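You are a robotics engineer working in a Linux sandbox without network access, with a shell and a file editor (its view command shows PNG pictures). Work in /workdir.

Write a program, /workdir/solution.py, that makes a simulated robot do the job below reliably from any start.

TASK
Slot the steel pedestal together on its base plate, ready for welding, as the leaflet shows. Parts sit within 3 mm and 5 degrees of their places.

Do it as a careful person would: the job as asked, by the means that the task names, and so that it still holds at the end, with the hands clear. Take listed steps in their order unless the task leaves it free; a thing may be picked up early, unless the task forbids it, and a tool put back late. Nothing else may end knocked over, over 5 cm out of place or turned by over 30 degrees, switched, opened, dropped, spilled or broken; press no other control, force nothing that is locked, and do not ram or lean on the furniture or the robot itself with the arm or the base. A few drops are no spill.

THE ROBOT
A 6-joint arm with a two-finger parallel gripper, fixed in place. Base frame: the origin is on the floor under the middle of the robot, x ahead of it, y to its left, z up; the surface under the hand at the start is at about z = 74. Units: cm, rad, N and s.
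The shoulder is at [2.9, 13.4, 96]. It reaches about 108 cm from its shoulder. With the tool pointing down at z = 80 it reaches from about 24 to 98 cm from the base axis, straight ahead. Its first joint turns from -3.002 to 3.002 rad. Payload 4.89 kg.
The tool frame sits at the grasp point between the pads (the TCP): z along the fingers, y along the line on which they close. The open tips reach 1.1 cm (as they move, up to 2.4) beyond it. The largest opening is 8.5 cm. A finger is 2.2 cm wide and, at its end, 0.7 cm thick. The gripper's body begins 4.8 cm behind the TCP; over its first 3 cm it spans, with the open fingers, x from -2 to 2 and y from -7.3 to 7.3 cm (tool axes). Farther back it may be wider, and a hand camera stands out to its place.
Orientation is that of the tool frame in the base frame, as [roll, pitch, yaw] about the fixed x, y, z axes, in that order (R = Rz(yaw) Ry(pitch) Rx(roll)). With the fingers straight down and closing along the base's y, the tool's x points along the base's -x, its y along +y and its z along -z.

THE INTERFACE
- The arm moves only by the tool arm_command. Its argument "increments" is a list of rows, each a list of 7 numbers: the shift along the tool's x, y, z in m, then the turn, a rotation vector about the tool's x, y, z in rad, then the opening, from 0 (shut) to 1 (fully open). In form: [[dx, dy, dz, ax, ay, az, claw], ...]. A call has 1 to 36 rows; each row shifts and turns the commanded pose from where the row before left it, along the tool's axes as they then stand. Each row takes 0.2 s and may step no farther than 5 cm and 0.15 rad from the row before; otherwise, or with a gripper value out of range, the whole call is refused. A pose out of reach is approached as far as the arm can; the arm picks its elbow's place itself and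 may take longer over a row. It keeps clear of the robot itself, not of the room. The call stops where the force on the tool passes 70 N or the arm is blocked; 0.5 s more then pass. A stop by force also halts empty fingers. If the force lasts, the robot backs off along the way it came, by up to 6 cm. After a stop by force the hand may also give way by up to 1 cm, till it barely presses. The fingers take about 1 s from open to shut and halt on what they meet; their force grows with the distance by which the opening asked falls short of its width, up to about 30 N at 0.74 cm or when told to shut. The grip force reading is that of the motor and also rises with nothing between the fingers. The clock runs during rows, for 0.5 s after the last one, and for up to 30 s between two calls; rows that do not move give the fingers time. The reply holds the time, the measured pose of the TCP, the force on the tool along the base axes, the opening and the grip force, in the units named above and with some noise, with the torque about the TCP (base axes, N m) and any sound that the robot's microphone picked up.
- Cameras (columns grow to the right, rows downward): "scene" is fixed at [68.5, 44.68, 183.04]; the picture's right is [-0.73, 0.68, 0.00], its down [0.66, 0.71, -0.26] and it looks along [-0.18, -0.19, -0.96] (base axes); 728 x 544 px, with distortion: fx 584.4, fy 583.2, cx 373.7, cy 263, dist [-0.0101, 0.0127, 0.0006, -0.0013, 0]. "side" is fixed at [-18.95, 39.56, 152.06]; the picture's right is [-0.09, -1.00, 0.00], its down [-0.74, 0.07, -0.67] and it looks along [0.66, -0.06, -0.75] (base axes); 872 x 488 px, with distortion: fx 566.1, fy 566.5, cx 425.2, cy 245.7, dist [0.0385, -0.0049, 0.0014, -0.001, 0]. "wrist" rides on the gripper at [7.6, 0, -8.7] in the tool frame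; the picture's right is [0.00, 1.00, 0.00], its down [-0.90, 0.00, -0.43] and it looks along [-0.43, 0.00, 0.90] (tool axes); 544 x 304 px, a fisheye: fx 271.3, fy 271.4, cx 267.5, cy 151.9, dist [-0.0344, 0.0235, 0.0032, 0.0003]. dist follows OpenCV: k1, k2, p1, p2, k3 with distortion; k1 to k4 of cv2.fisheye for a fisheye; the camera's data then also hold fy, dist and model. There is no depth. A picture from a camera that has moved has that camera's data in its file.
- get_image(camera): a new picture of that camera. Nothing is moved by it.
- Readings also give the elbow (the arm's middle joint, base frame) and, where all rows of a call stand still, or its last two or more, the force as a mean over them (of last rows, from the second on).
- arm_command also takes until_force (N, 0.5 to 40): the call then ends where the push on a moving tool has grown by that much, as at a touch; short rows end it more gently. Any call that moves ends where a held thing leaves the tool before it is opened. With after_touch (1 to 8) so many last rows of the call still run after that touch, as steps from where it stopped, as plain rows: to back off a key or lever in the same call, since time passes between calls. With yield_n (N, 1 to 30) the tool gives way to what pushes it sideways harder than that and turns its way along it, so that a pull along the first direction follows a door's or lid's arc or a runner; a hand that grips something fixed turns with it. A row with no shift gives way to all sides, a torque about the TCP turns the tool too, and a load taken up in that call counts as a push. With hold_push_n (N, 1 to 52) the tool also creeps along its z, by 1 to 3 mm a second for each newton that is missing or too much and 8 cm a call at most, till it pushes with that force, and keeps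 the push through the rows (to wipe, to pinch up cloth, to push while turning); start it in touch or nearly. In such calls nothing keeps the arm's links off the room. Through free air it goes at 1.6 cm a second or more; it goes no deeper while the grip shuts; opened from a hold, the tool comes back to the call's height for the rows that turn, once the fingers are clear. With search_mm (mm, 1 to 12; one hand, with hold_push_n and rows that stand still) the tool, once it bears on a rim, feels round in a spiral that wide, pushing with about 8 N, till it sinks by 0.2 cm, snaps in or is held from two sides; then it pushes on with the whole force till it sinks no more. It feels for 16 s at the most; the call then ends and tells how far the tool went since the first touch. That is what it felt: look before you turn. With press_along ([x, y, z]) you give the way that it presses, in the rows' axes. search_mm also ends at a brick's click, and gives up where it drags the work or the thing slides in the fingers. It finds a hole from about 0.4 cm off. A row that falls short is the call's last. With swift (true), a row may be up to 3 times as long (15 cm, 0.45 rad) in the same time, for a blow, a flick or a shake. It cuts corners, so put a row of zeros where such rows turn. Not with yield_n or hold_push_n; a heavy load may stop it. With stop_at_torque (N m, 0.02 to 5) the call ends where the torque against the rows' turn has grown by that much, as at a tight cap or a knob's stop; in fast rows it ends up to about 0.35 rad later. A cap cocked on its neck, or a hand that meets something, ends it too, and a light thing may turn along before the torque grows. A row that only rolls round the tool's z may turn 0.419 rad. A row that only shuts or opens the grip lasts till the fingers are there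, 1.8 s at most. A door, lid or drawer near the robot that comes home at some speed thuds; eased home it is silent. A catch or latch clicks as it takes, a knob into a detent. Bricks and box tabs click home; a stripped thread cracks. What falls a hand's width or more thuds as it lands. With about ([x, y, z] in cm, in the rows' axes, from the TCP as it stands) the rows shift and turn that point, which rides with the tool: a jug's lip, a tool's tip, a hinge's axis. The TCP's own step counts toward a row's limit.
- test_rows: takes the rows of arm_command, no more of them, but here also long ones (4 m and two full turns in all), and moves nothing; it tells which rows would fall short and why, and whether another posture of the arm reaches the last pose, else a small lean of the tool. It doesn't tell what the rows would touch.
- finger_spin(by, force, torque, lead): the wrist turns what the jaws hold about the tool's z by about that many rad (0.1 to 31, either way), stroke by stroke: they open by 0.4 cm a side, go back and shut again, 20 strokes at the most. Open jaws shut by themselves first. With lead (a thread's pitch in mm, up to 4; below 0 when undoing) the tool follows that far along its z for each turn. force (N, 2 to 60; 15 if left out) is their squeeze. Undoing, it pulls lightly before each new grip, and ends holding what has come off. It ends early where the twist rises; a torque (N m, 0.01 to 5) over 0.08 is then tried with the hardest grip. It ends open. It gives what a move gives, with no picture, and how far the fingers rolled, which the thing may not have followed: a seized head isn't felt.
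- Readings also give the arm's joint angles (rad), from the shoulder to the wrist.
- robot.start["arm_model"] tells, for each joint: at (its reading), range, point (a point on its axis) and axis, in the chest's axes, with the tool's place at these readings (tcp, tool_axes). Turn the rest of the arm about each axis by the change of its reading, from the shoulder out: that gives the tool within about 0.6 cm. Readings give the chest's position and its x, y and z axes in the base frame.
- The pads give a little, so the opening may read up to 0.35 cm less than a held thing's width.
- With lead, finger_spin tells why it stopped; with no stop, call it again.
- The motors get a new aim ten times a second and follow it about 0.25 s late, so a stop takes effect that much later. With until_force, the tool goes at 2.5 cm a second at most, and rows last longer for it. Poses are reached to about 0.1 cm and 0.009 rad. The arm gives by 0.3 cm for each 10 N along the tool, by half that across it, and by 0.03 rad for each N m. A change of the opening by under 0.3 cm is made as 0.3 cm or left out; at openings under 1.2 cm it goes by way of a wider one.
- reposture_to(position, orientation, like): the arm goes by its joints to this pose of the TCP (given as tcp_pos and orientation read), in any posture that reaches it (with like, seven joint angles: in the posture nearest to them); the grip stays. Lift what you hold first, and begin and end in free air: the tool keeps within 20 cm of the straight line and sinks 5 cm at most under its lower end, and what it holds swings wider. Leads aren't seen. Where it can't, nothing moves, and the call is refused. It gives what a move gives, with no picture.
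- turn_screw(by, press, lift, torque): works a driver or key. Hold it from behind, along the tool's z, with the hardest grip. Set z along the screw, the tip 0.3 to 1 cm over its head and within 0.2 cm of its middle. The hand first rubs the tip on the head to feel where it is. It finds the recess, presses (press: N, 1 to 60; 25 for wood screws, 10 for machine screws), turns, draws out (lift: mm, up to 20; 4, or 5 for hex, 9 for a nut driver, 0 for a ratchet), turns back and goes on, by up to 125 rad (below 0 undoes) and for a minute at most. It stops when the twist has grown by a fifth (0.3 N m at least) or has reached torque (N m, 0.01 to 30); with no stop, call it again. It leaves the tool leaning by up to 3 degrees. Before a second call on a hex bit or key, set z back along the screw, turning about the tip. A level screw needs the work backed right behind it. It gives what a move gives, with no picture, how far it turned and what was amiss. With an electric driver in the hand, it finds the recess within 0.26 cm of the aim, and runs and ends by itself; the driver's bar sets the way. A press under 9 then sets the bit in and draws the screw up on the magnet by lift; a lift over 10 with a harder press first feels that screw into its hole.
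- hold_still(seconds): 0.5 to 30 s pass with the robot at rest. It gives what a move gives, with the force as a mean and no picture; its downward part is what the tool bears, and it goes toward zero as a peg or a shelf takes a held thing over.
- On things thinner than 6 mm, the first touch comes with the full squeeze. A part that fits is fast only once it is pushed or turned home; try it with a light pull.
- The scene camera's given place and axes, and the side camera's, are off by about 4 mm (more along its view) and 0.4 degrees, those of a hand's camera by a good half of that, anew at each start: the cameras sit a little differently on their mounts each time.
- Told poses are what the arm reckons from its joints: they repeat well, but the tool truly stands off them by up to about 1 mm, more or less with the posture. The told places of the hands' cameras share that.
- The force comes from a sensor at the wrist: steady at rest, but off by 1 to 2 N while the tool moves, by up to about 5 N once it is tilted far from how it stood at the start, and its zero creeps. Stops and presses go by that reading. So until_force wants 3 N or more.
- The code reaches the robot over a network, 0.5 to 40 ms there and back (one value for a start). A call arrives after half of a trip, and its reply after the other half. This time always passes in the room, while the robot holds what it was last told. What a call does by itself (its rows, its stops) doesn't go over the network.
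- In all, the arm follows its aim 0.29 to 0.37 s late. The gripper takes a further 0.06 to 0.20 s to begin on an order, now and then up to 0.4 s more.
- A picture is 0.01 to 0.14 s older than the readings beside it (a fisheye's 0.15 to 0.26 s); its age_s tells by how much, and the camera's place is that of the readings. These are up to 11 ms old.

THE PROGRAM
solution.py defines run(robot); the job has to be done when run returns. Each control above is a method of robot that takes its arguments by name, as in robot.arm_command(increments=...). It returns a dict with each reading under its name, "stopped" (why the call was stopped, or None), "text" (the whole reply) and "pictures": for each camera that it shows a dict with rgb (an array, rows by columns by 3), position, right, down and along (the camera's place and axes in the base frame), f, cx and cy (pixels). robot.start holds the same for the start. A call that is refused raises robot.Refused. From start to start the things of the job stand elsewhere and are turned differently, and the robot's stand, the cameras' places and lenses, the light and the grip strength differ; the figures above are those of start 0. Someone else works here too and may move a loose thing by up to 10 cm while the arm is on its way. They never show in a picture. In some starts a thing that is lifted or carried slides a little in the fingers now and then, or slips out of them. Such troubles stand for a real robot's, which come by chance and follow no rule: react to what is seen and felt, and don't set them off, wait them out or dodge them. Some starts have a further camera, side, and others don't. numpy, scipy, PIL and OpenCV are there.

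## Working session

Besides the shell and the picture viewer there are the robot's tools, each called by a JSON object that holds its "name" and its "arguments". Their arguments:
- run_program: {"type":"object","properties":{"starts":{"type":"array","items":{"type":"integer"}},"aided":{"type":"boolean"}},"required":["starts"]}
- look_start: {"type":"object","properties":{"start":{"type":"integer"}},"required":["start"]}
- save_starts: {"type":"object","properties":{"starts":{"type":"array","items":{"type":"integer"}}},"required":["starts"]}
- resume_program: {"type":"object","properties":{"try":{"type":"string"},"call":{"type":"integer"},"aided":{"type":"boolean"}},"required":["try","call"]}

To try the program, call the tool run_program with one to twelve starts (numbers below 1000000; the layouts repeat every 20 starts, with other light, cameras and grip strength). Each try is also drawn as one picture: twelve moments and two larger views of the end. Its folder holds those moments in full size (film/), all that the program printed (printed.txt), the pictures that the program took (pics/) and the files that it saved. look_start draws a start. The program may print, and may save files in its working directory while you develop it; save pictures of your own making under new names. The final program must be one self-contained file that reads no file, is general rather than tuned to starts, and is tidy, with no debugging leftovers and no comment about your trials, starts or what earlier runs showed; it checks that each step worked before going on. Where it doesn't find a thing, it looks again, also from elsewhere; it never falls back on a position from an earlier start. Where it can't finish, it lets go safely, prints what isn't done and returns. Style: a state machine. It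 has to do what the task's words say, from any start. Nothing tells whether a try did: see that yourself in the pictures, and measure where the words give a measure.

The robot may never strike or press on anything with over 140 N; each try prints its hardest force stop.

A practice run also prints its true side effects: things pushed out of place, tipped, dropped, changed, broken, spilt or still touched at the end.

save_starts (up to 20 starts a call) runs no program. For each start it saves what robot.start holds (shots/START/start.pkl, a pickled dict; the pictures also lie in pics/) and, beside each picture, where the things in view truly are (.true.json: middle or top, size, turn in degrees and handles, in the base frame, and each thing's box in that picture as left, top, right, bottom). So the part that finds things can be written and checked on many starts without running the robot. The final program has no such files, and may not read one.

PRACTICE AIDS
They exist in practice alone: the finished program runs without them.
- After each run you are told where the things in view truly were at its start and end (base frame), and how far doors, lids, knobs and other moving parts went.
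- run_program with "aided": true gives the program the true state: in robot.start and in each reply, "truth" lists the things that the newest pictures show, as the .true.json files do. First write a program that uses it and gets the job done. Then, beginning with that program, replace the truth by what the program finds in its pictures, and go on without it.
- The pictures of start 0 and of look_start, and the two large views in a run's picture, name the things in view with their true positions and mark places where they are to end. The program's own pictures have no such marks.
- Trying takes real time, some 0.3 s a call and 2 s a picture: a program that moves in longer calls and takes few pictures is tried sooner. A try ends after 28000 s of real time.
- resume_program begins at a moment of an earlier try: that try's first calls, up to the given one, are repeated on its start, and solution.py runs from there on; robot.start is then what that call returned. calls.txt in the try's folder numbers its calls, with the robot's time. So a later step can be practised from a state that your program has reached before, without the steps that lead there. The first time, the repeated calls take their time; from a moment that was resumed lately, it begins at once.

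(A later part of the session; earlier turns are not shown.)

```bash
cd /workdir && cat src/p3_parts.py src/p4_arm.py
```

```text
# ---------------------------------------------------------------- the parts

@dataclass(eq=False)
class Kind:
    name: str
    size: tuple            # length, width and height
    grip: tuple            # where the TCP goes: along the part and over its top face
    entry: float           # how far over its seat it may first touch
    outline: np.ndarray    # the edges of its top face
    seats: list
    stores: list = field(default_factory=list)
    round: bool = False


def ring_outline(radius, bore):
    return np.vstack([circle(0, 0, radius, 24), circle(0, 0, bore, 12, -1)])


WEB = Kind("long web", (15.0, 0.4, 5.9), (0, -0.8), 0.9,
           np.vstack([rectangle(s * (a + b) / 2, 0, b - a, 0.4, (5, 2), z=z) for s in (-1, 1)
                      for a, b, z in ((0.25, 1.95, 0), (1.95, 3.55, 0.5), (3.55, 5.25, 0), (5.75, 7.5, 0))]),
           [pose_of(0, y, 6.0) for y in (2, -2)], [pose_of(-28, y, 6.4) for y in (2, 7)])
RIB = Kind("cross rib", (11.0, 0.4, 5.0), (0, -0.8), 5.0, rectangle(0, 0, 5.8, 0.4, (16, 2)),
           [pose_of(x, 0, 6.0, QUARTER) for x in (0, -5.5, 5.5)], [pose_of(24.5, y, 5.4) for y in (-3, 2, 7)])
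END_PLATE = Kind("end plate", (5.8, 0.4, 5.9), (0, -0.8), 5.1, rectangle(0, 0, 5.8, 0.4, (16, 2)),
                 [pose_of(x, 0, 6.0, QUARTER) for x in (7.77, -7.77)], [pose_of(x, -5, 6.4) for x in (-23, -33)])
TOP_PLATE = Kind("top plate", (17.0, 5.6, 0.5), (1.6, 0.9), 0.5,
                 np.vstack([rectangle(0, 0, 17, 5.6, (24, 8))]
                           + [rectangle(x, y, 1.63, 0.43, (6, 2), -1) for x in (-2.75, 2.75) for y in (-2, 2)]
                           + [rectangle(x, 0, 0.43, 1.64, (2, 6), -1) for x in (-7, 7)]
                           + [circle(x, 0, 0.87, 16, -1) for x in (-2.75, 2.75)]),
                 [pose_of(0, 0, 6.5)], [pose_of(29.5, -11, 2.9)])
BUSH = Kind("wide bush", (2.5, 2.5, 2.5), (0, 0.85), 0.9, ring_outline(1.25, 0.48),
            [pose_of(x, 0, 8.1) for x in (-2.75, 2.75)], round=True)
LUG = Kind("lifting lug", (3.0, 0.4, 3.8), (0, -0.6), 0.5, rectangle(0, 0, 1.0, 0.4, (6, 2)),
           [pose_of(x, 0, 9.8, QUARTER) for x in (7, -7)], [pose_of(x, -11.5, 4.7) for x in (-24, -32)])
BOSS = Kind("corner boss", (2.0, 2.0, 2.5), (0, 1.0), 0.9, ring_outline(1.0, 0.4),
            [pose_of(x, y, 2.6) for x, y in CORNERS], round=True)
ORDER = (WEB, RIB, END_PLATE, TOP_PLATE, BUSH, LUG, BOSS)


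@dataclass(eq=False)
class Part:
    kind: Kind
    pose: np.ndarray

    @property
    def box(self):
        return self.pose @ pose_of(z=-self.kind.size[2] / 2), np.array(self.kind.size) / 2


def measure_ring(pictures, x, y, z):
    """The ring whose top face is near that point, or None."""
    def views(numbers):
        outline = placed(pose_of(*numbers[:3]), ring_outline(numbers[3], 0.39 * numbers[3]))
        return [(picture, outline) for picture in pictures]

    depth = 0.001 if len(pictures) == 1 else 0.3
    numbers, share = max((fit_edges(views, (x, y, z, kind.size[0] / 2), (1, 1, depth, 0.3), red, (3, 2, 1.5))
                          for kind in (BUSH, BOSS)), key=lambda fit: fit[1])
    kind = min((BUSH, BOSS), key=lambda kind: abs(kind.size[0] / 2 - numbers[3]))
    if share < 0.55 or abs(kind.size[0] / 2 - numbers[3]) > 0.12:
        return None
    return Part(kind, pose_of(*numbers[:3]))


def measure_part(pictures, part, spread, channel, reaches, either_way=False):
    """The part's pose fitted from its expected one, and the share of its outline that was seen."""
    def views(numbers):
        outline = placed(part.pose @ pose_of(*numbers), part.kind.outline)
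        return [(picture, outline) for picture in pictures]

    numbers, share = fit_edges(views, np.zeros(6), np.maximum(spread, 1e-5), channel, reaches, either_way)
    return part.pose @ pose_of(*numbers), share


# ---------------------------------------------------------------- room for the hand

def hand_spheres(opening):
    """Balls (x, y, z, radius) in the tool frame that cover the hand."""
    half = opening / 2
    finger = ([(x, half + 0.4, z, 0.45) for x in (-0.7, 0, 0.7) for z in (1.8, 1.0)]
              + [(x, half + 0.75, z, 0.8) for x in (-0.4, 0.4) for z in (0.0, -1.2)]
              + [(x, half + 1.7, -3.0, 1.5) for x in (-0.5, 0.5)]
              + [(0, y, z, 2.1) for y in (1.5, 3.4, 5.2) for z in (-6.5, -8.5)])
    body = ([(0, 0, z, 4.5) for z in (-10, -14, -18)]
            + [(0, 0, -24, 7.0), (8.2, 0, -10, 2.3), (5, 0, -12, 2.2), (-4.8, 0, -11.5, 3.0)])
    return np.array(finger + [(x, -y, z, radius) for x, y, z, radius in finger] + body)


def clearance(poses, spheres, boxes):
    """The least gap between balls riding on any of these poses and boxes (pose, half sizes)."""
    centres = np.array([carried(pose, spheres[:, :3]) for pose in poses])
    return min((norm(np.maximum(abs(carried(inv(pose), centres)) - half, 0), axis=-1) - spheres[:, 3]).min()
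               for pose, half in boxes)


def leaflet_boxes(leaflet):
    sheet = leaflet @ pose_of(roll=-LEAFLET_LEAN) @ pose_of(z=LEAFLET_HEIGHT / 2)
    foot = leaflet @ pose_of(0, LEAFLET_FOOT / 2)
    strut = leaflet @ pose_of(0, 12.5, 7)
    return [(sheet, np.array([LEAFLET_WIDTH, 0.6, LEAFLET_HEIGHT]) / 2),
            (foot, np.array([LEAFLET_WIDTH, LEAFLET_FOOT, 1.0]) / 2),
            (strut, np.array([LEAFLET_WIDTH, 9, 14]) / 2)]


FIXTURE_BOXES = [(pose_of(x, y), np.array([length / 2, width / 2, top]))
                 for (x, y, length, width), top in zip((BASE, *RACKS), (BASE_TOP, RACK_TOP, RACK_TOP))]


def support_height(x, y):
    """The height of the fixture's plate at that place, or of the bench."""
    return max([0.0] + [half[2] for pose, half in FIXTURE_BOXES if (abs(pose[:2, 3] - (x, y)) < half[:2]).all()])


def ring_height(x, y):
    """The height of the top face of a ring that stands at that place."""
    if min(np.hypot(x - a, y - b) for a, b in RING_HOLES) < 0.9:
        return RACK_TOP + 1.6
    return support_height(x, y) + RING_TOP


# ---------------------------------------------------------------- the arm

FULL_OPENING, FINGER_REACH = 8.5, 2.37
WRIST_CAMERA, WRIST_VIEW = np.array([7.6, 0, -8.7]), np.array([-0.43, 0, 0.9])
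HEADINGS = np.radians(np.arange(-10, 171, 10))


class Trouble(Exception):
    """A step did not go as planned."""


class Arm:
    """The robot's arm and cameras, spoken to in the work frame."""

    def __init__(self, robot):
        self.robot = robot
        self.reading = robot.start
        self.frame = pose_of(z=BENCH_HEIGHT)
        self.mount = np.eye(4)
        self.bias = np.zeros(3)
        self.sightings = []
        self.aim = self.pose
        self.opening = min(self.width, FULL_OPENING)
        self.fixed_cameras = [name for name in robot.start["pictures"] if name != "wrist"]

    @property
    def told(self):
        return pose_of(*self.reading["tcp_pos"], *self.reading["orientation"][::-1])

    @property
    def pose(self):
        return inv(self.frame) @ shifted(self.told, *self.bias)

    @property
    def width(self):
        return self.reading["width"]

    def rebase(self, change):
        self.frame = self.frame @ change
        self.aim = inv(change) @ self.aim

    def reaches(self, pose):
        """Whether the wrist lies well inside the shell that the upper arm and forearm sweep."""
        x, y, z = carried(self.frame @ pose, (0, 0, -24.2))
        outward = np.sqrt(max((x - 6) ** 2 + y ** 2 - 13.4 ** 2, 0)) - 10
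        return outward > 10 and np.hypot(outward, z - 96) < 78.5

    def picture(self, data):
        picture = Picture(data)
        return picture.posed(inv(self.frame) @ picture.pose)

    def look(self, camera="wrist"):
        data = self.robot.get_image(camera=camera)["pictures"][camera]
        picture = self.picture(data)
        if camera != "wrist":
            return picture
        self.sightings.append((self.told, np.array(data["position"])))
        return picture.posed(picture.pose @ self.mount)

    def find_bias(self):
        """How far the TCP's readings lie, sideways, from where the wrist camera's places put it."""
        terms = np.vstack([np.c_[told[:2, :3], np.eye(2)] for told, _ in self.sightings] + [[0, 0, 1, 0, 0]])
        gaps = np.concatenate([eye[:2] - told[:2, 3] for told, eye in self.sightings] + [WRIST_CAMERA[2:]])
        self.bias[:2] = np.linalg.lstsq(terms, gaps, rcond=None)[0][3:]

    def send(self, rows, **options):
        """Runs rows of shifts and turns; gives why they were stopped, or None."""
        claw = float(np.clip(self.opening / FULL_OPENING, 0, 1))
        for first in range(0, len(rows), 36):
            self.reading = self.robot.arm_command(
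                increments=[[*map(float, row), claw] for row in rows[first:first + 36]], **options)
            if self.reading["stopped"]:
                self.aim = self.pose
                return self.reading["stopped"]
        return None

    def rows_to(self, goals, step):
        rows = []
        for goal in goals:
            for pose in poses_between(self.aim, goal, step):
                rows.append([*(inv(self.aim) @ pose)[:3, 3] / 100, *turn_between(self.aim, pose)])
                self.aim = pose
        return rows

    def move(self, *goals, step=4.0, still=0):
        """Goes through free air by way of these poses."""
        stopped = self.send(self.rows_to(goals, step) + [np.zeros(6)] * still)
        pose = self.pose
        gap = self.aim[:3, 3] - pose[:3, 3]
        if stopped or norm(gap) > 2.0:
            self.aim = pose
            raise Trouble(stopped or "the arm fell short of its aim")
        turn = Rotation.from_rotvec(np.clip(turn_between(pose, self.aim), -0.005, 0.005))
        self.aim = shifted(pose, *np.clip(gap, -0.07, 0.07))
        self.aim[:3, :3] = pose[:3, :3] @ turn.as_matrix()

    def feel(self, goal, force, step=0.25):
        """Goes slowly toward a pose; tells whether a touch stopped it."""
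        stopped = self.send(self.rows_to([goal], step), until_force=force)
        if stopped and "left the tool" in stopped:
            raise Trouble(stopped)
        return bool(stopped)

    def settle(self, goal):
        """Corrects what the last move left between the hand and this pose."""
        for _ in range(3):
            turned = norm(turn_between(self.pose, goal)) > 0.006
            if not turned and abs(self.pose[:2, 3] - goal[:2, 3]).max() < 0.045:
                break
            self.aim = self.pose if turned else shifted(self.aim, *(self.pose - self.aim)[:3, 3])
            self.move(goal, still=1)

    def grip(self, opening):
        self.opening = opening
        self.send([np.zeros(6)] * 3)

    def search(self, reach_mm):
        """Presses straight down and feels round for the opening."""
        down = [float(a) for a in -self.pose[2, :3]]
        self.send([np.zeros(6)] * 3, hold_push_n=10, search_mm=reach_mm, press_along=down)
        self.aim = self.pose

    def sweep(self, way, reach):
        """Bears lightly on a rim and slides to and fro along one way, till the part sinks."""
        start = self.pose
        for offset in np.r_[0:reach:0.08, reach:-reach - 0.01:-0.08]:
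            self.send(self.rows_to([shifted(start, *(way * offset - (0, 0, 0.2)))], 0.25))
            if self.pose[2, 3] < start[2, 3] - 0.13:
                break
        self.send(self.rows_to([shifted(self.aim, *(self.pose - self.aim)[:3, 3])], 0.25))
```

```bash
cd /workdir && cat src/p5_job.py src/dev.py; cat lg.py
```

```text
# ---------------------------------------------------------------- the job

TRAVEL, HIGH = 15.5, 36.0


def looking_at(point, heading, distance, lean=0.0):
    """The hand's pose that has the point in the middle of the wrist picture."""
    hand = hand_at(*point, heading, lean)
    return hand @ pose_of(*(-WRIST_VIEW * distance - WRIST_CAMERA))


def heading_of(hand):
    return np.arctan2(-hand[0, 1], hand[1, 1])


class Job:
    """The state machine: each state does one step, checks it and gives the next state."""

    def __init__(self, robot):
        self.arm = Arm(robot)
        self.overview = [self.arm.picture(data) for data in robot.start["pictures"].values()]
        self.leaflet = None
        self.loose = [Part(kind, pose) for kind in ORDER for pose in kind.stores]
        self.empty = [Part(kind, pose) for kind in ORDER for pose in kind.seats]
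        self.seated = []
        self.part = self.seat = self.hand = self.held = None
        self.tries = {}

    def run(self):
        state = self.survey
        while state:
            try:
                state = state()
            except Trouble as trouble:
                print("trouble:", trouble)
                state = self.recover

    def count(self, what):
        """How often this has been tried before."""
        self.tries[what] = self.tries.get(what, -1) + 1
        return self.tries[what]

    # ---- getting about

    def obstacles(self):
        parts = [part.box for part in self.loose + self.seated if part is not self.part]
        return FIXTURE_BOXES + leaflet_boxes(self.leaflet) + parts

    def travel(self, goal, least=TRAVEL):
        """Goes up, across and down to a pose, round or over the leaflet where it is in the way."""
        start = self.arm.aim
        level = max(least, min(start[2, 3], goal[2, 3]))
        first, last = (at_height(pose, max(pose[2, 3], level)) for pose in (start, goal))
        near_first, near_last = (shifted(pose, y=min(0, -pose[1, 3])) for pose in (first, last))
        routes = ([first, last], [first, near_first, last], [first, near_last, last],
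                  [first, near_first, near_last, last], [at_height(first, HIGH), at_height(last, HIGH)])
        spheres, boxes = hand_spheres(self.arm.opening), leaflet_boxes(self.leaflet)

        def room(route):
            poses = [pose for a, b in zip([start] + route, route) for pose in poses_between(a, b, 2.0)]
            return min(3.0, clearance(poses, spheres, boxes)) - 10 * (not all(map(self.arm.reaches, poses)))

        self.arm.move(*max(routes, key=room), goal, still=2)

    def best_hand(self, hands, opening):
        """Of these pairs of a hand's pose and its cost, the reachable one that has the most room."""
        spheres, boxes = hand_spheres(opening), self.obstacles()
        leaflet = leaflet_boxes(self.leaflet)

        def merit(option):
            hand, cost = option
            room = min(1.0, clearance([hand], spheres, boxes), clearance([hand], spheres, leaflet) - 1.5)
            return room - cost

        options = [(hand, cost) for hand, cost in hands
                   if self.arm.reaches(hand) and self.arm.reaches(at_height(hand, TRAVEL))]
        if not options:
            raise Trouble("out of reach")
        best = max(options, key=merit)
        return best[0], merit(best)

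    def plan_grasp(self):
        kind, (x, y, z) = self.part.kind, self.part.pose[:3, 3]
        if not kind.round:
            return self.part.pose @ hand_at(kind.grip[0], 0, kind.grip[1], 0)
        hands = [(hand_at(x, y, z, heading, lean) @ pose_of(z=-kind.grip[1] - lean), lean + 0.1 * abs(heading - QUARTER))
                 for heading in HEADINGS for lean in (0.0, 0.15, 0.3, 0.45)]
        return self.best_hand(hands, kind.size[1] + 1.6)[0]

    def plan_seat(self):
        """Picks the seat for the held part, and how a round one is turned in it."""
        seats = [seat for seat in self.empty if seat.kind is self.part.kind]
        if not self.part.kind.round:
            return seats[0]
        start = heading_of(inv(self.held))
        plans = []
        for seat in seats:
            hands = [(seat.pose @ pose_of(yaw=heading - start) @ inv(self.held), 0.1 * abs(heading - QUARTER))
                     for heading in HEADINGS]
            plans.append((*self.best_hand(hands, self.part.kind.size[1] + 1.0), seat))
        hand, _, seat = max(plans, key=lambda plan: round(plan[1], 1))
        seat.pose = hand @ self.held
        return seat

    # ---- states

    def survey(self):
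        """Finds the fixture and the leaflet; looks from further places while it doesn't."""
        arm, attempt = self.arm, self.count("survey")
        if attempt > 4:
            return self.finish
        arm.move(at_height(arm.aim, HIGH))
        if attempt:
            bearing = (0.7, 0.0, 1.4, -0.7)[attempt - 1]
            lookout = pose_of(yaw=bearing) @ hand_at(45, 0, BENCH_HEIGHT + HIGH + 5, 0)
            arm.move(inv(arm.frame) @ lookout, still=2)
            self.overview += [arm.look(camera) for camera in ("wrist", *arm.fixed_cameras)]
        fixture, score = find_fixture([picture.posed(pose_of(z=-BENCH_HEIGHT) @ arm.frame @ picture.pose)
                                       for picture in self.overview])
        if score < 0.6:
            return self.survey
        self.rebase(inv(arm.frame) @ pose_of(z=BENCH_HEIGHT) @ fixture)
        arm.move(hand_at(0, -8, HIGH, QUARTER, 0.2), still=2)
        self.overview += [arm.look(camera) for camera in ("wrist", *arm.fixed_cameras)]
        self.leaflet, score = find_leaflet(self.overview)
        return self.calibrate if score > 0.15 else self.survey

    def rebase(self, change):
        self.arm.rebase(change)
        self.overview = [picture.posed(inv(change) @ picture.pose) for picture in self.overview]
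        if self.leaflet is not None:
            self.leaflet = inv(change) @ self.leaflet

    def calibrate(self):
        """Measures the base plate and how the wrist camera sits, from several sides and a touch."""
        arm, middle = self.arm, (0, 0, BASE_TOP)
        arm.mount, arm.opening = np.eye(4), FULL_OPENING
        pictures = []

        def take(heading, distance, aside=0.0):
            self.travel(shifted(looking_at(middle, heading, distance), x=aside), least=0)
            pictures.append(arm.look())

        def views(numbers, outline=BASE_OUTLINE):
            plate = placed(pose_of(*numbers[:4]), outline)
            return [(picture.posed(picture.pose @ pose_of(*numbers[4:])), plate) for picture in pictures]

        take(QUARTER, 28)
        spread = np.array([3, 3, 0.3, 0.1] + [1e-4] * 6)
        numbers, _ = fit_edges(lambda numbers: views(numbers, BASE_RIM), [*middle] + [0] * 7, spread,
                               lambda rgb: -100 * bench(rgb), (24, 12, 6))
        numbers, share = fit_edges(views, numbers, spread, steel, (5, 3, 2))
        if share < 0.5:
            return self.survey
        middle = (*numbers[:2], BASE_TOP)
        for view in ((0, 25), (0, 19), (QUARTER, 21, -13), (QUARTER, 21, 13), (HEADINGS[-1], 25), (HEADINGS[-1], 19), (QUARTER, 18)):
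            take(*view)
        arm.find_bias()
        arm.grip(0)
        tips_down = hand_at(*middle[:2], BASE_TOP + FINGER_REACH, QUARTER)
        arm.move(shifted(tips_down, z=1.5))
        if not arm.feel(shifted(tips_down, z=-1.5), 4, step=0.1):
            return self.survey
        numbers[2] = arm.pose[2, 3] - FINGER_REACH
        arm.move(shifted(arm.aim, z=3))
        spread = [3, 3, 1e-3, 0.1, 1, 1, 1, 0.02, 0.02, 0.02]
        numbers, share = fit_edges(views, numbers, spread, steel, (8, 5, 3, 2, 1.5))
        if share < 0.6:
            return self.survey
        arm.mount = pose_of(*numbers[4:])
        self.rebase(pose_of(*numbers[:4]) @ pose_of(z=-BASE_TOP))
        return self.choose

    def choose(self):
        """Takes the next part in the leaflet's order."""
        if not self.empty:
            return self.finish
        kind = self.empty[0].kind
        self.part = next((part for part in self.loose if part.kind is kind), None)
        if self.count((kind, len(self.empty))) > 8:
            return self.finish
        return self.approach if self.part else self.scan

    def scan(self):
        """Lists the loose rings: from above at first, and closer up when some are missing."""
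        arm = self.arm
        arm.opening = FULL_OPENING
        self.loose = [part for part in self.loose if not part.kind.round]
        pictures = []
        for x in (5, 40):
            self.travel(hand_at(x, -3, HIGH - 4, QUARTER))
            pictures += [arm.look(camera) for camera in ("wrist", *arm.fixed_cameras)]
        sightings = sorted((ring for picture in pictures for ring in self.rings_in(picture, (-50, 70), (-28, 40))), reverse=True)
        groups = []
        for score, x, y, yellow in sightings:
            group = next((group for group in groups if np.hypot(group[0] - x, group[1] - y) < 2.2), None)
            if group:
                group[2] = max(group[2], yellow)
            else:
                groups.append([x, y, yellow])
        self.loose += [Part(BOSS if yellow > 0.2 else BUSH, pose_of(x, y, ring_height(x, y))) for x, y, yellow in groups]
        return self.choose

    def rings_in(self, picture, xs, ys):
        """The ring faces in a picture that are neither seated parts nor print on the leaflet."""
        sheet = cv2.convexHull(picture.project(carried(self.leaflet, leaflet_border(0))).astype(np.float32))
        rings = []
        for ring in find_rings(picture, xs, ys):
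            point = np.array([ring[1], ring[2], RING_TOP])
            sight = (point - picture.pose[:3, 3]) / norm(point - picture.pose[:3, 3])
            taken = any(norm(np.cross(part.pose[:3, 3] - point, sight)) < 1.8 for part in self.seated if part.kind.round)
            printed = cv2.pointPolygonTest(sheet, tuple(picture.project(point)), False) > 0
            if ring[0] > 0.25 and not taken and not printed:
                rings.append(ring)
        return rings

    def approach(self):
        """Comes down over the part and measures it afresh, since it may have been moved."""
        arm, part = self.arm, self.part
        arm.opening = part.kind.size[1] + 1.6
        hand = self.plan_grasp()
        pictures = []
        for height in (TRAVEL, hand[2, 3] + 4.5):
            if pictures:
                arm.move(at_height(hand, height), still=2)
            else:
                self.travel(at_height(hand, height))
            pictures.append(arm.look())
            if not self.measure(pictures):
                return self.choose
            hand = self.plan_grasp()
        self.hand = hand
        return self.grasp

    def measure(self, pictures):
        part = self.part
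        x, y, z = part.pose[:3, 3]
        if part.kind.round:
            near = self.rings_in(pictures[-1], (x - 4, x + 4), (y - 4, y + 4))
            ring = None
            if near:
                _, x, y, _ = min(near, key=lambda ring: np.hypot(ring[1] - x, ring[2] - y))
                eye = pictures[-1].pose[:3, 3]
                x, y, z = eye + (np.array([x, y, RING_TOP]) - eye) * (eye[2] - z) / (eye[2] - RING_TOP)
                ring = measure_ring(pictures, x, y, z)
            if not ring:
                self.loose.remove(part)
                return False
            expected, part.kind, part.pose = part.kind, ring.kind, ring.pose
            return ring.kind is expected
        if part.kind is TOP_PLATE:
            part.pose, share = measure_part(pictures, part, (1, 1, 0.001, 0.1, 0, 0), blue, (5, 3, 2, 1.5))
            return share > 0.5
        pose, share = measure_part(pictures, part, (0.3, 0.3, 0.01, 0.01, 0, 0), grey, (5, 3, 2, 1.5))
        if share > 0.5:
            part.pose = shifted(part.pose, *(pose - part.pose)[:3, 3])
        return True

    def grasp(self):
        arm, part = self.arm, self.part
        above = shifted(self.hand, z=4.0)
        arm.move(above, still=1)
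        arm.settle(above)
        if arm.feel(self.hand, 8, step=1.0):
            raise Trouble("the fingers met something")
        arm.grip(0)
        if abs(arm.width - part.kind.size[1]) > 0.2:
            raise Trouble("the grip missed")
        self.held = inv(arm.pose) @ part.pose
        self.held[1, 3] = 0
        if not part.kind.round:
            self.held[:3, :3] = hand_at(0, 0, 0, 0)[:3, :3].T
        self.check_hold()
        arm.move(shifted(arm.aim, z=2), step=0.5)
        return self.carry

    def check_hold(self):
        arm, part = self.arm, self.part
        picture = arm.look()
        part.pose = arm.pose @ self.held
        if part.kind.round:
            pose, share = measure_part([picture], part, (0.3, 0.3, 0.3, 0, 0, 0), red, (5, 3, 2, 1.5))
        elif part.kind is TOP_PLATE:
            pose, share = measure_part([picture], part, (0.3, 0.3, 0.3, 0.03, 0.03, 0.01), blue, (5, 3, 2, 1.5))
        else:
            pose, share = measure_part([picture], part, (0.3, 0.3, 0.01, 0, 0, 0), grey, (5, 3, 2, 1.5), True)

    def carry(self):
        arm = self.arm
        self.seat = self.plan_seat()
        hand = self.seat.pose @ inv(self.held)
        self.travel(shifted(hand, z=self.part.kind.entry + 2.5))
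        self.check_hold()
        return self.insert

    def insert(self):
        arm, kind = self.arm, self.part.kind
        hand = self.seat.pose @ inv(self.held)
        along, across = self.seat.pose[:3, 0], self.seat.pose[:3, 1]
        if kind is RIB:
            home = self.lower(shifted(hand, *0.6 * along), kind.entry, 2.9, across) and self.lower(hand, 2.5, 0, along, 0.4)
        elif kind is END_PLATE:
            outward = np.sign(hand[0, 3]) * 0.4
            home = self.lower(shifted(hand, x=outward), kind.entry, 1.5) and self.lower(hand, 0.9, 0, None, 0.6)
        else:
            home = self.lower(hand, kind.entry, 0)
        self.check_hold()
        if not home and self.count(self.seat) < 2:
            arm.move(at_height(arm.aim, hand[2, 3] + kind.entry + 2.5), step=0.5, still=1)
            return self.carry
        return self.release

    def lower(self, hand, rim, depth, way=None, gap=0.8):
        """Lowers the part past a rim to a depth, both counted from its seat; feels for the opening."""
        arm = self.arm
        hover = shifted(hand, z=rim + gap)
        arm.move(hover, step=1.0, still=1)
        arm.settle(hover)
        for reach in (2, 4, None):
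            arm.feel(at_height(arm.aim, hand[2, 3] + (depth or -0.4)), 6)
            if arm.pose[2, 3] < hand[2, 3] + depth + 0.4:
                return True
            if not reach or norm((arm.pose - hand)[:2, 3]) > 0.6:
                return False
            if way is None:
                arm.search(reach)
            else:
                arm.sweep(way, reach / 5)

    def release(self):
        arm, kind = self.arm, self.part.kind
        arm.grip(kind.size[1] + 1.0)
        arm.move(shifted(arm.aim, z=2), step=1.0)
        self.loose.remove(self.part)
        self.empty.remove(self.seat)
        self.seated.append(self.seat)
        self.held = None
        return self.inspect

    def inspect(self):
        arm = self.arm
        arm.move(at_height(arm.aim, TRAVEL), still=2)
        arm.look()
        return self.choose

    def recover(self):
        arm = self.arm
        if self.count("recover") > 6:
            return self.finish
        lost = self.held is not None
        self.held = None
        arm.grip(min(FULL_OPENING, max(arm.width, self.part.kind.size[1]) + 1.6))
        arm.move(at_height(arm.aim, TRAVEL + 6), still=2)
        for camera in ("wrist", *arm.fixed_cameras):
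            arm.look(camera)
        if self.part.kind.round:
            return self.scan
        if lost:
            self.loose.remove(self.part)
            self.empty.remove(next(seat for seat in self.empty if seat.kind is self.part.kind))
        return self.choose

    def finish(self):
        self.arm.opening = max(self.arm.opening, self.arm.width + 1)
        self.arm.move(at_height(self.arm.aim, max(self.arm.aim[2, 3], 22)))
        for seat in self.empty:
            print("not done:", seat.kind.name)
        return None


def run(robot):
    Job(robot).run()


# ======== development hooks (not part of the program)
import time as _time, io as _io
_buf = _io.StringIO(); _print = print
def print(*a): _print(*a, file=_buf)
_J = {}
def _r(a, n=2): return np.round(np.array(a, float), n).tolist()
def _ypr(P): return _r(np.degrees(Rotation.from_matrix(P[:3, :3]).as_euler("xyz"))[::-1], 1)
def _wrap(name, show):
    f = globals()[name]
    def g(*a, **k):
        r = f(*a, **k); print("    ", name, show(r, a)); return r
    globals()[name] = g
_wrap("fit_edges", lambda r, a: (_r(r[0], 3), round(float(r[1]), 2)))
_wrap("find_fixture", lambda r, a: (_r(r[0][:3, 3]), _ypr(r[0]), round(float(r[1]), 2)))
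_wrap("find_leaflet", lambda r, a: (_r(r[0][:3, 3]), _ypr(r[0]), round(float(r[1]), 2)))
class _Spy:
    def __init__(s, r): s._r = r; s.n = 0; s.log = []
    def __getattr__(s, k):
        v = getattr(s._r, k)
        if k in ("start", "Refused") or not callable(v): return v
        def f(**kw):
            o = v(**kw); s.n += 1; J = _J.get("job")
            if k == "get_image" and J:
                A = J.arm; p = J.part
                s.log.append(dict(n=s.n, cam=kw["camera"], frame=A.frame.copy(), mount=A.mount.copy(), tcp=A.pose, held=None if J.held is None else J.held.copy(), state=_J.get("state"),
                                  kind=p and p.kind.name, part=p and p.pose.copy(), truth=o.get("truth"), width=A.width, leaflet=J.leaflet))
                T = o.get("truth"); msg = ""
                if T and p:
                    T = T["things"] if isinstance(T, dict) else T
                    exp = (A.pose @ J.held if J.held is not None else p.pose) @ pose_of(z=-p.kind.size[2] / 2 + (0.25 if p.kind is WEB else 0))
                    c = [(carried(inv(A.frame), t["centre"]), t) for t in T if p.kind.name in t["name"]]
                    if c:
                        q, t = min(c, key=lambda c: norm(c[0] - exp[:3, 3]))
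                        msg = f"TRUE-exp {_r(q - exp[:3, 3])} at {_r(q)} yaw {t['yaw']} tilt {t['tilt']}"
                print(f"   [{s.n}] pic {kw['camera']} tcp {_r(A.pose[:3, 3])} {msg}")
            elif J and (o.get("stopped") or "until_force" in kw or "search_mm" in kw):
                P = inv(J.arm.frame) @ pose_of(*(o["tcp_pos"] + J.arm.bias), *o["orientation"][::-1])
                print(f"   [{s.n}] t={o['clock']} {[x for x in kw if x != 'increments']} at {_r(P[:3, 3])} F {o['contact_force']} M {o['moment']} w {o['width']} | {str(o['stopped']).split(';')[0].replace('stopped in row','r').replace('the force on the tool changed by as much as was asked','F')}")
            return o
        return f
def _state(name):
    f = getattr(Job, name)
    def g(self):
        _J["state"] = name
        print(f"== {name} {self.part.kind.name if self.part else ''} call {self.arm.robot.n} t={self.arm.reading.get('clock')} w={self.arm.width}")
        return f(self)
    setattr(Job, name, g)
for _n in _STATES: 
    if hasattr(Job, _n): _state(_n)
_sweep = Arm.sweep
def _sw(s, way, reach):
    p = s.pose; n = s.robot.n; _sweep(s, way, reach); print("   SWEEP", _r(way), reach, "moved", _r((s.pose - p)[:3, 3]), "calls", s.robot.n - n, "F", s.reading["contact_force"])
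Arm.sweep = _sw
_fb = Arm.find_bias
def _b(s): _fb(s); print("   BIAS", _r(s.bias, 3))
Arm.find_bias = _b
def run(robot):
    import pickle, traceback
    spy = _Spy(robot); job = _J["job"] = Job(spy); t = _time.time()
    try: job.run()
    except Exception: print("CRASH", traceback.format_exc())
    print("END real", round(_time.time() - t), "s; calls", spy.n, "left", [s.kind.name for s in job.empty])
    pickle.dump(spy.log, open("log.pkl", "wb"))
    open("full.txt", "w").write(_buf.getvalue())
    _print("\n".join(l for l in _buf.getvalue().split("\n") if l.startswith(("trouble", "END", "not done", "CRASH", "Trace", "  File", "NOTE")) or "Error" in l)[-900:])
import pickle,json,glob,sys,os
exec(''.join(open(f).read() for f in sorted(glob.glob('/workdir/src/p[1-9]_*.py'))))
np.set_printoptions(precision=3,suppress=True,linewidth=170)
def rawpic(path):
    d=json.load(open(path[:-4]+'.json')); d['rgb']=cv2.imread(path)[:,:,::-1]; return Picture(d)
def runlog(name):
    d=f'/workdir/runs/{name}'; L=pickle.load(open(d+'/log.pkl','rb'))
    files=sorted(f for f in glob.glob(d+'/pics/*.png') if not os.path.basename(f).startswith('000'))
    assert len(files)==len(L),(len(files),len(L))
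    for e,f in zip(L,files): e['file']=f
    return L
def pic(e):
    p=rawpic(e['file']); return p.posed(inv(e['frame'])@p.pose@(e['mount'] if e['cam']=='wrist' else np.eye(4)))
def dots(p,P,col=(255,0,0),im=None,r=1,s=1,g=.75):
    if im is None: im=cv2.resize((255*(p.rgb/255)**g).astype('u1'),None,fx=s,fy=s,interpolation=cv2.INTER_CUBIC)
    for q in p.project(P):
        cv2.circle(im,tuple(int((x+.5)*s) for x in np.clip(q,-1e4,1e4)),r,col,-1)
    return im
def sheet(ims,cols,out,scale=1):
    ims=[cv2.resize(i,None,fx=scale,fy=scale,interpolation=cv2.INTER_AREA if scale<1 else cv2.INTER_CUBIC) for i in ims]
    H=max(i.shape[0] for i in ims);W=max(i.shape[1] for i in ims)
    ims=[np.pad(i,((0,H-i.shape[0]),(0,W-i.shape[1]),(0,0))) for i in ims]
    while len(ims)%cols: ims.append(ims[0]*0)
    cv2.imwrite(out,np.vstack([np.hstack(ims[i:i+cols]) for i in range(0,len(ims),cols)])[:,:,::-1])
def label(im,t): cv2.putText(im,str(t),(3,14),0,.5,(255,255,0),1); return im
def ypr(P): return np.degrees(Rotation.from_matrix(P[:3,:3]).as_euler('xyz'))[::-1]
```

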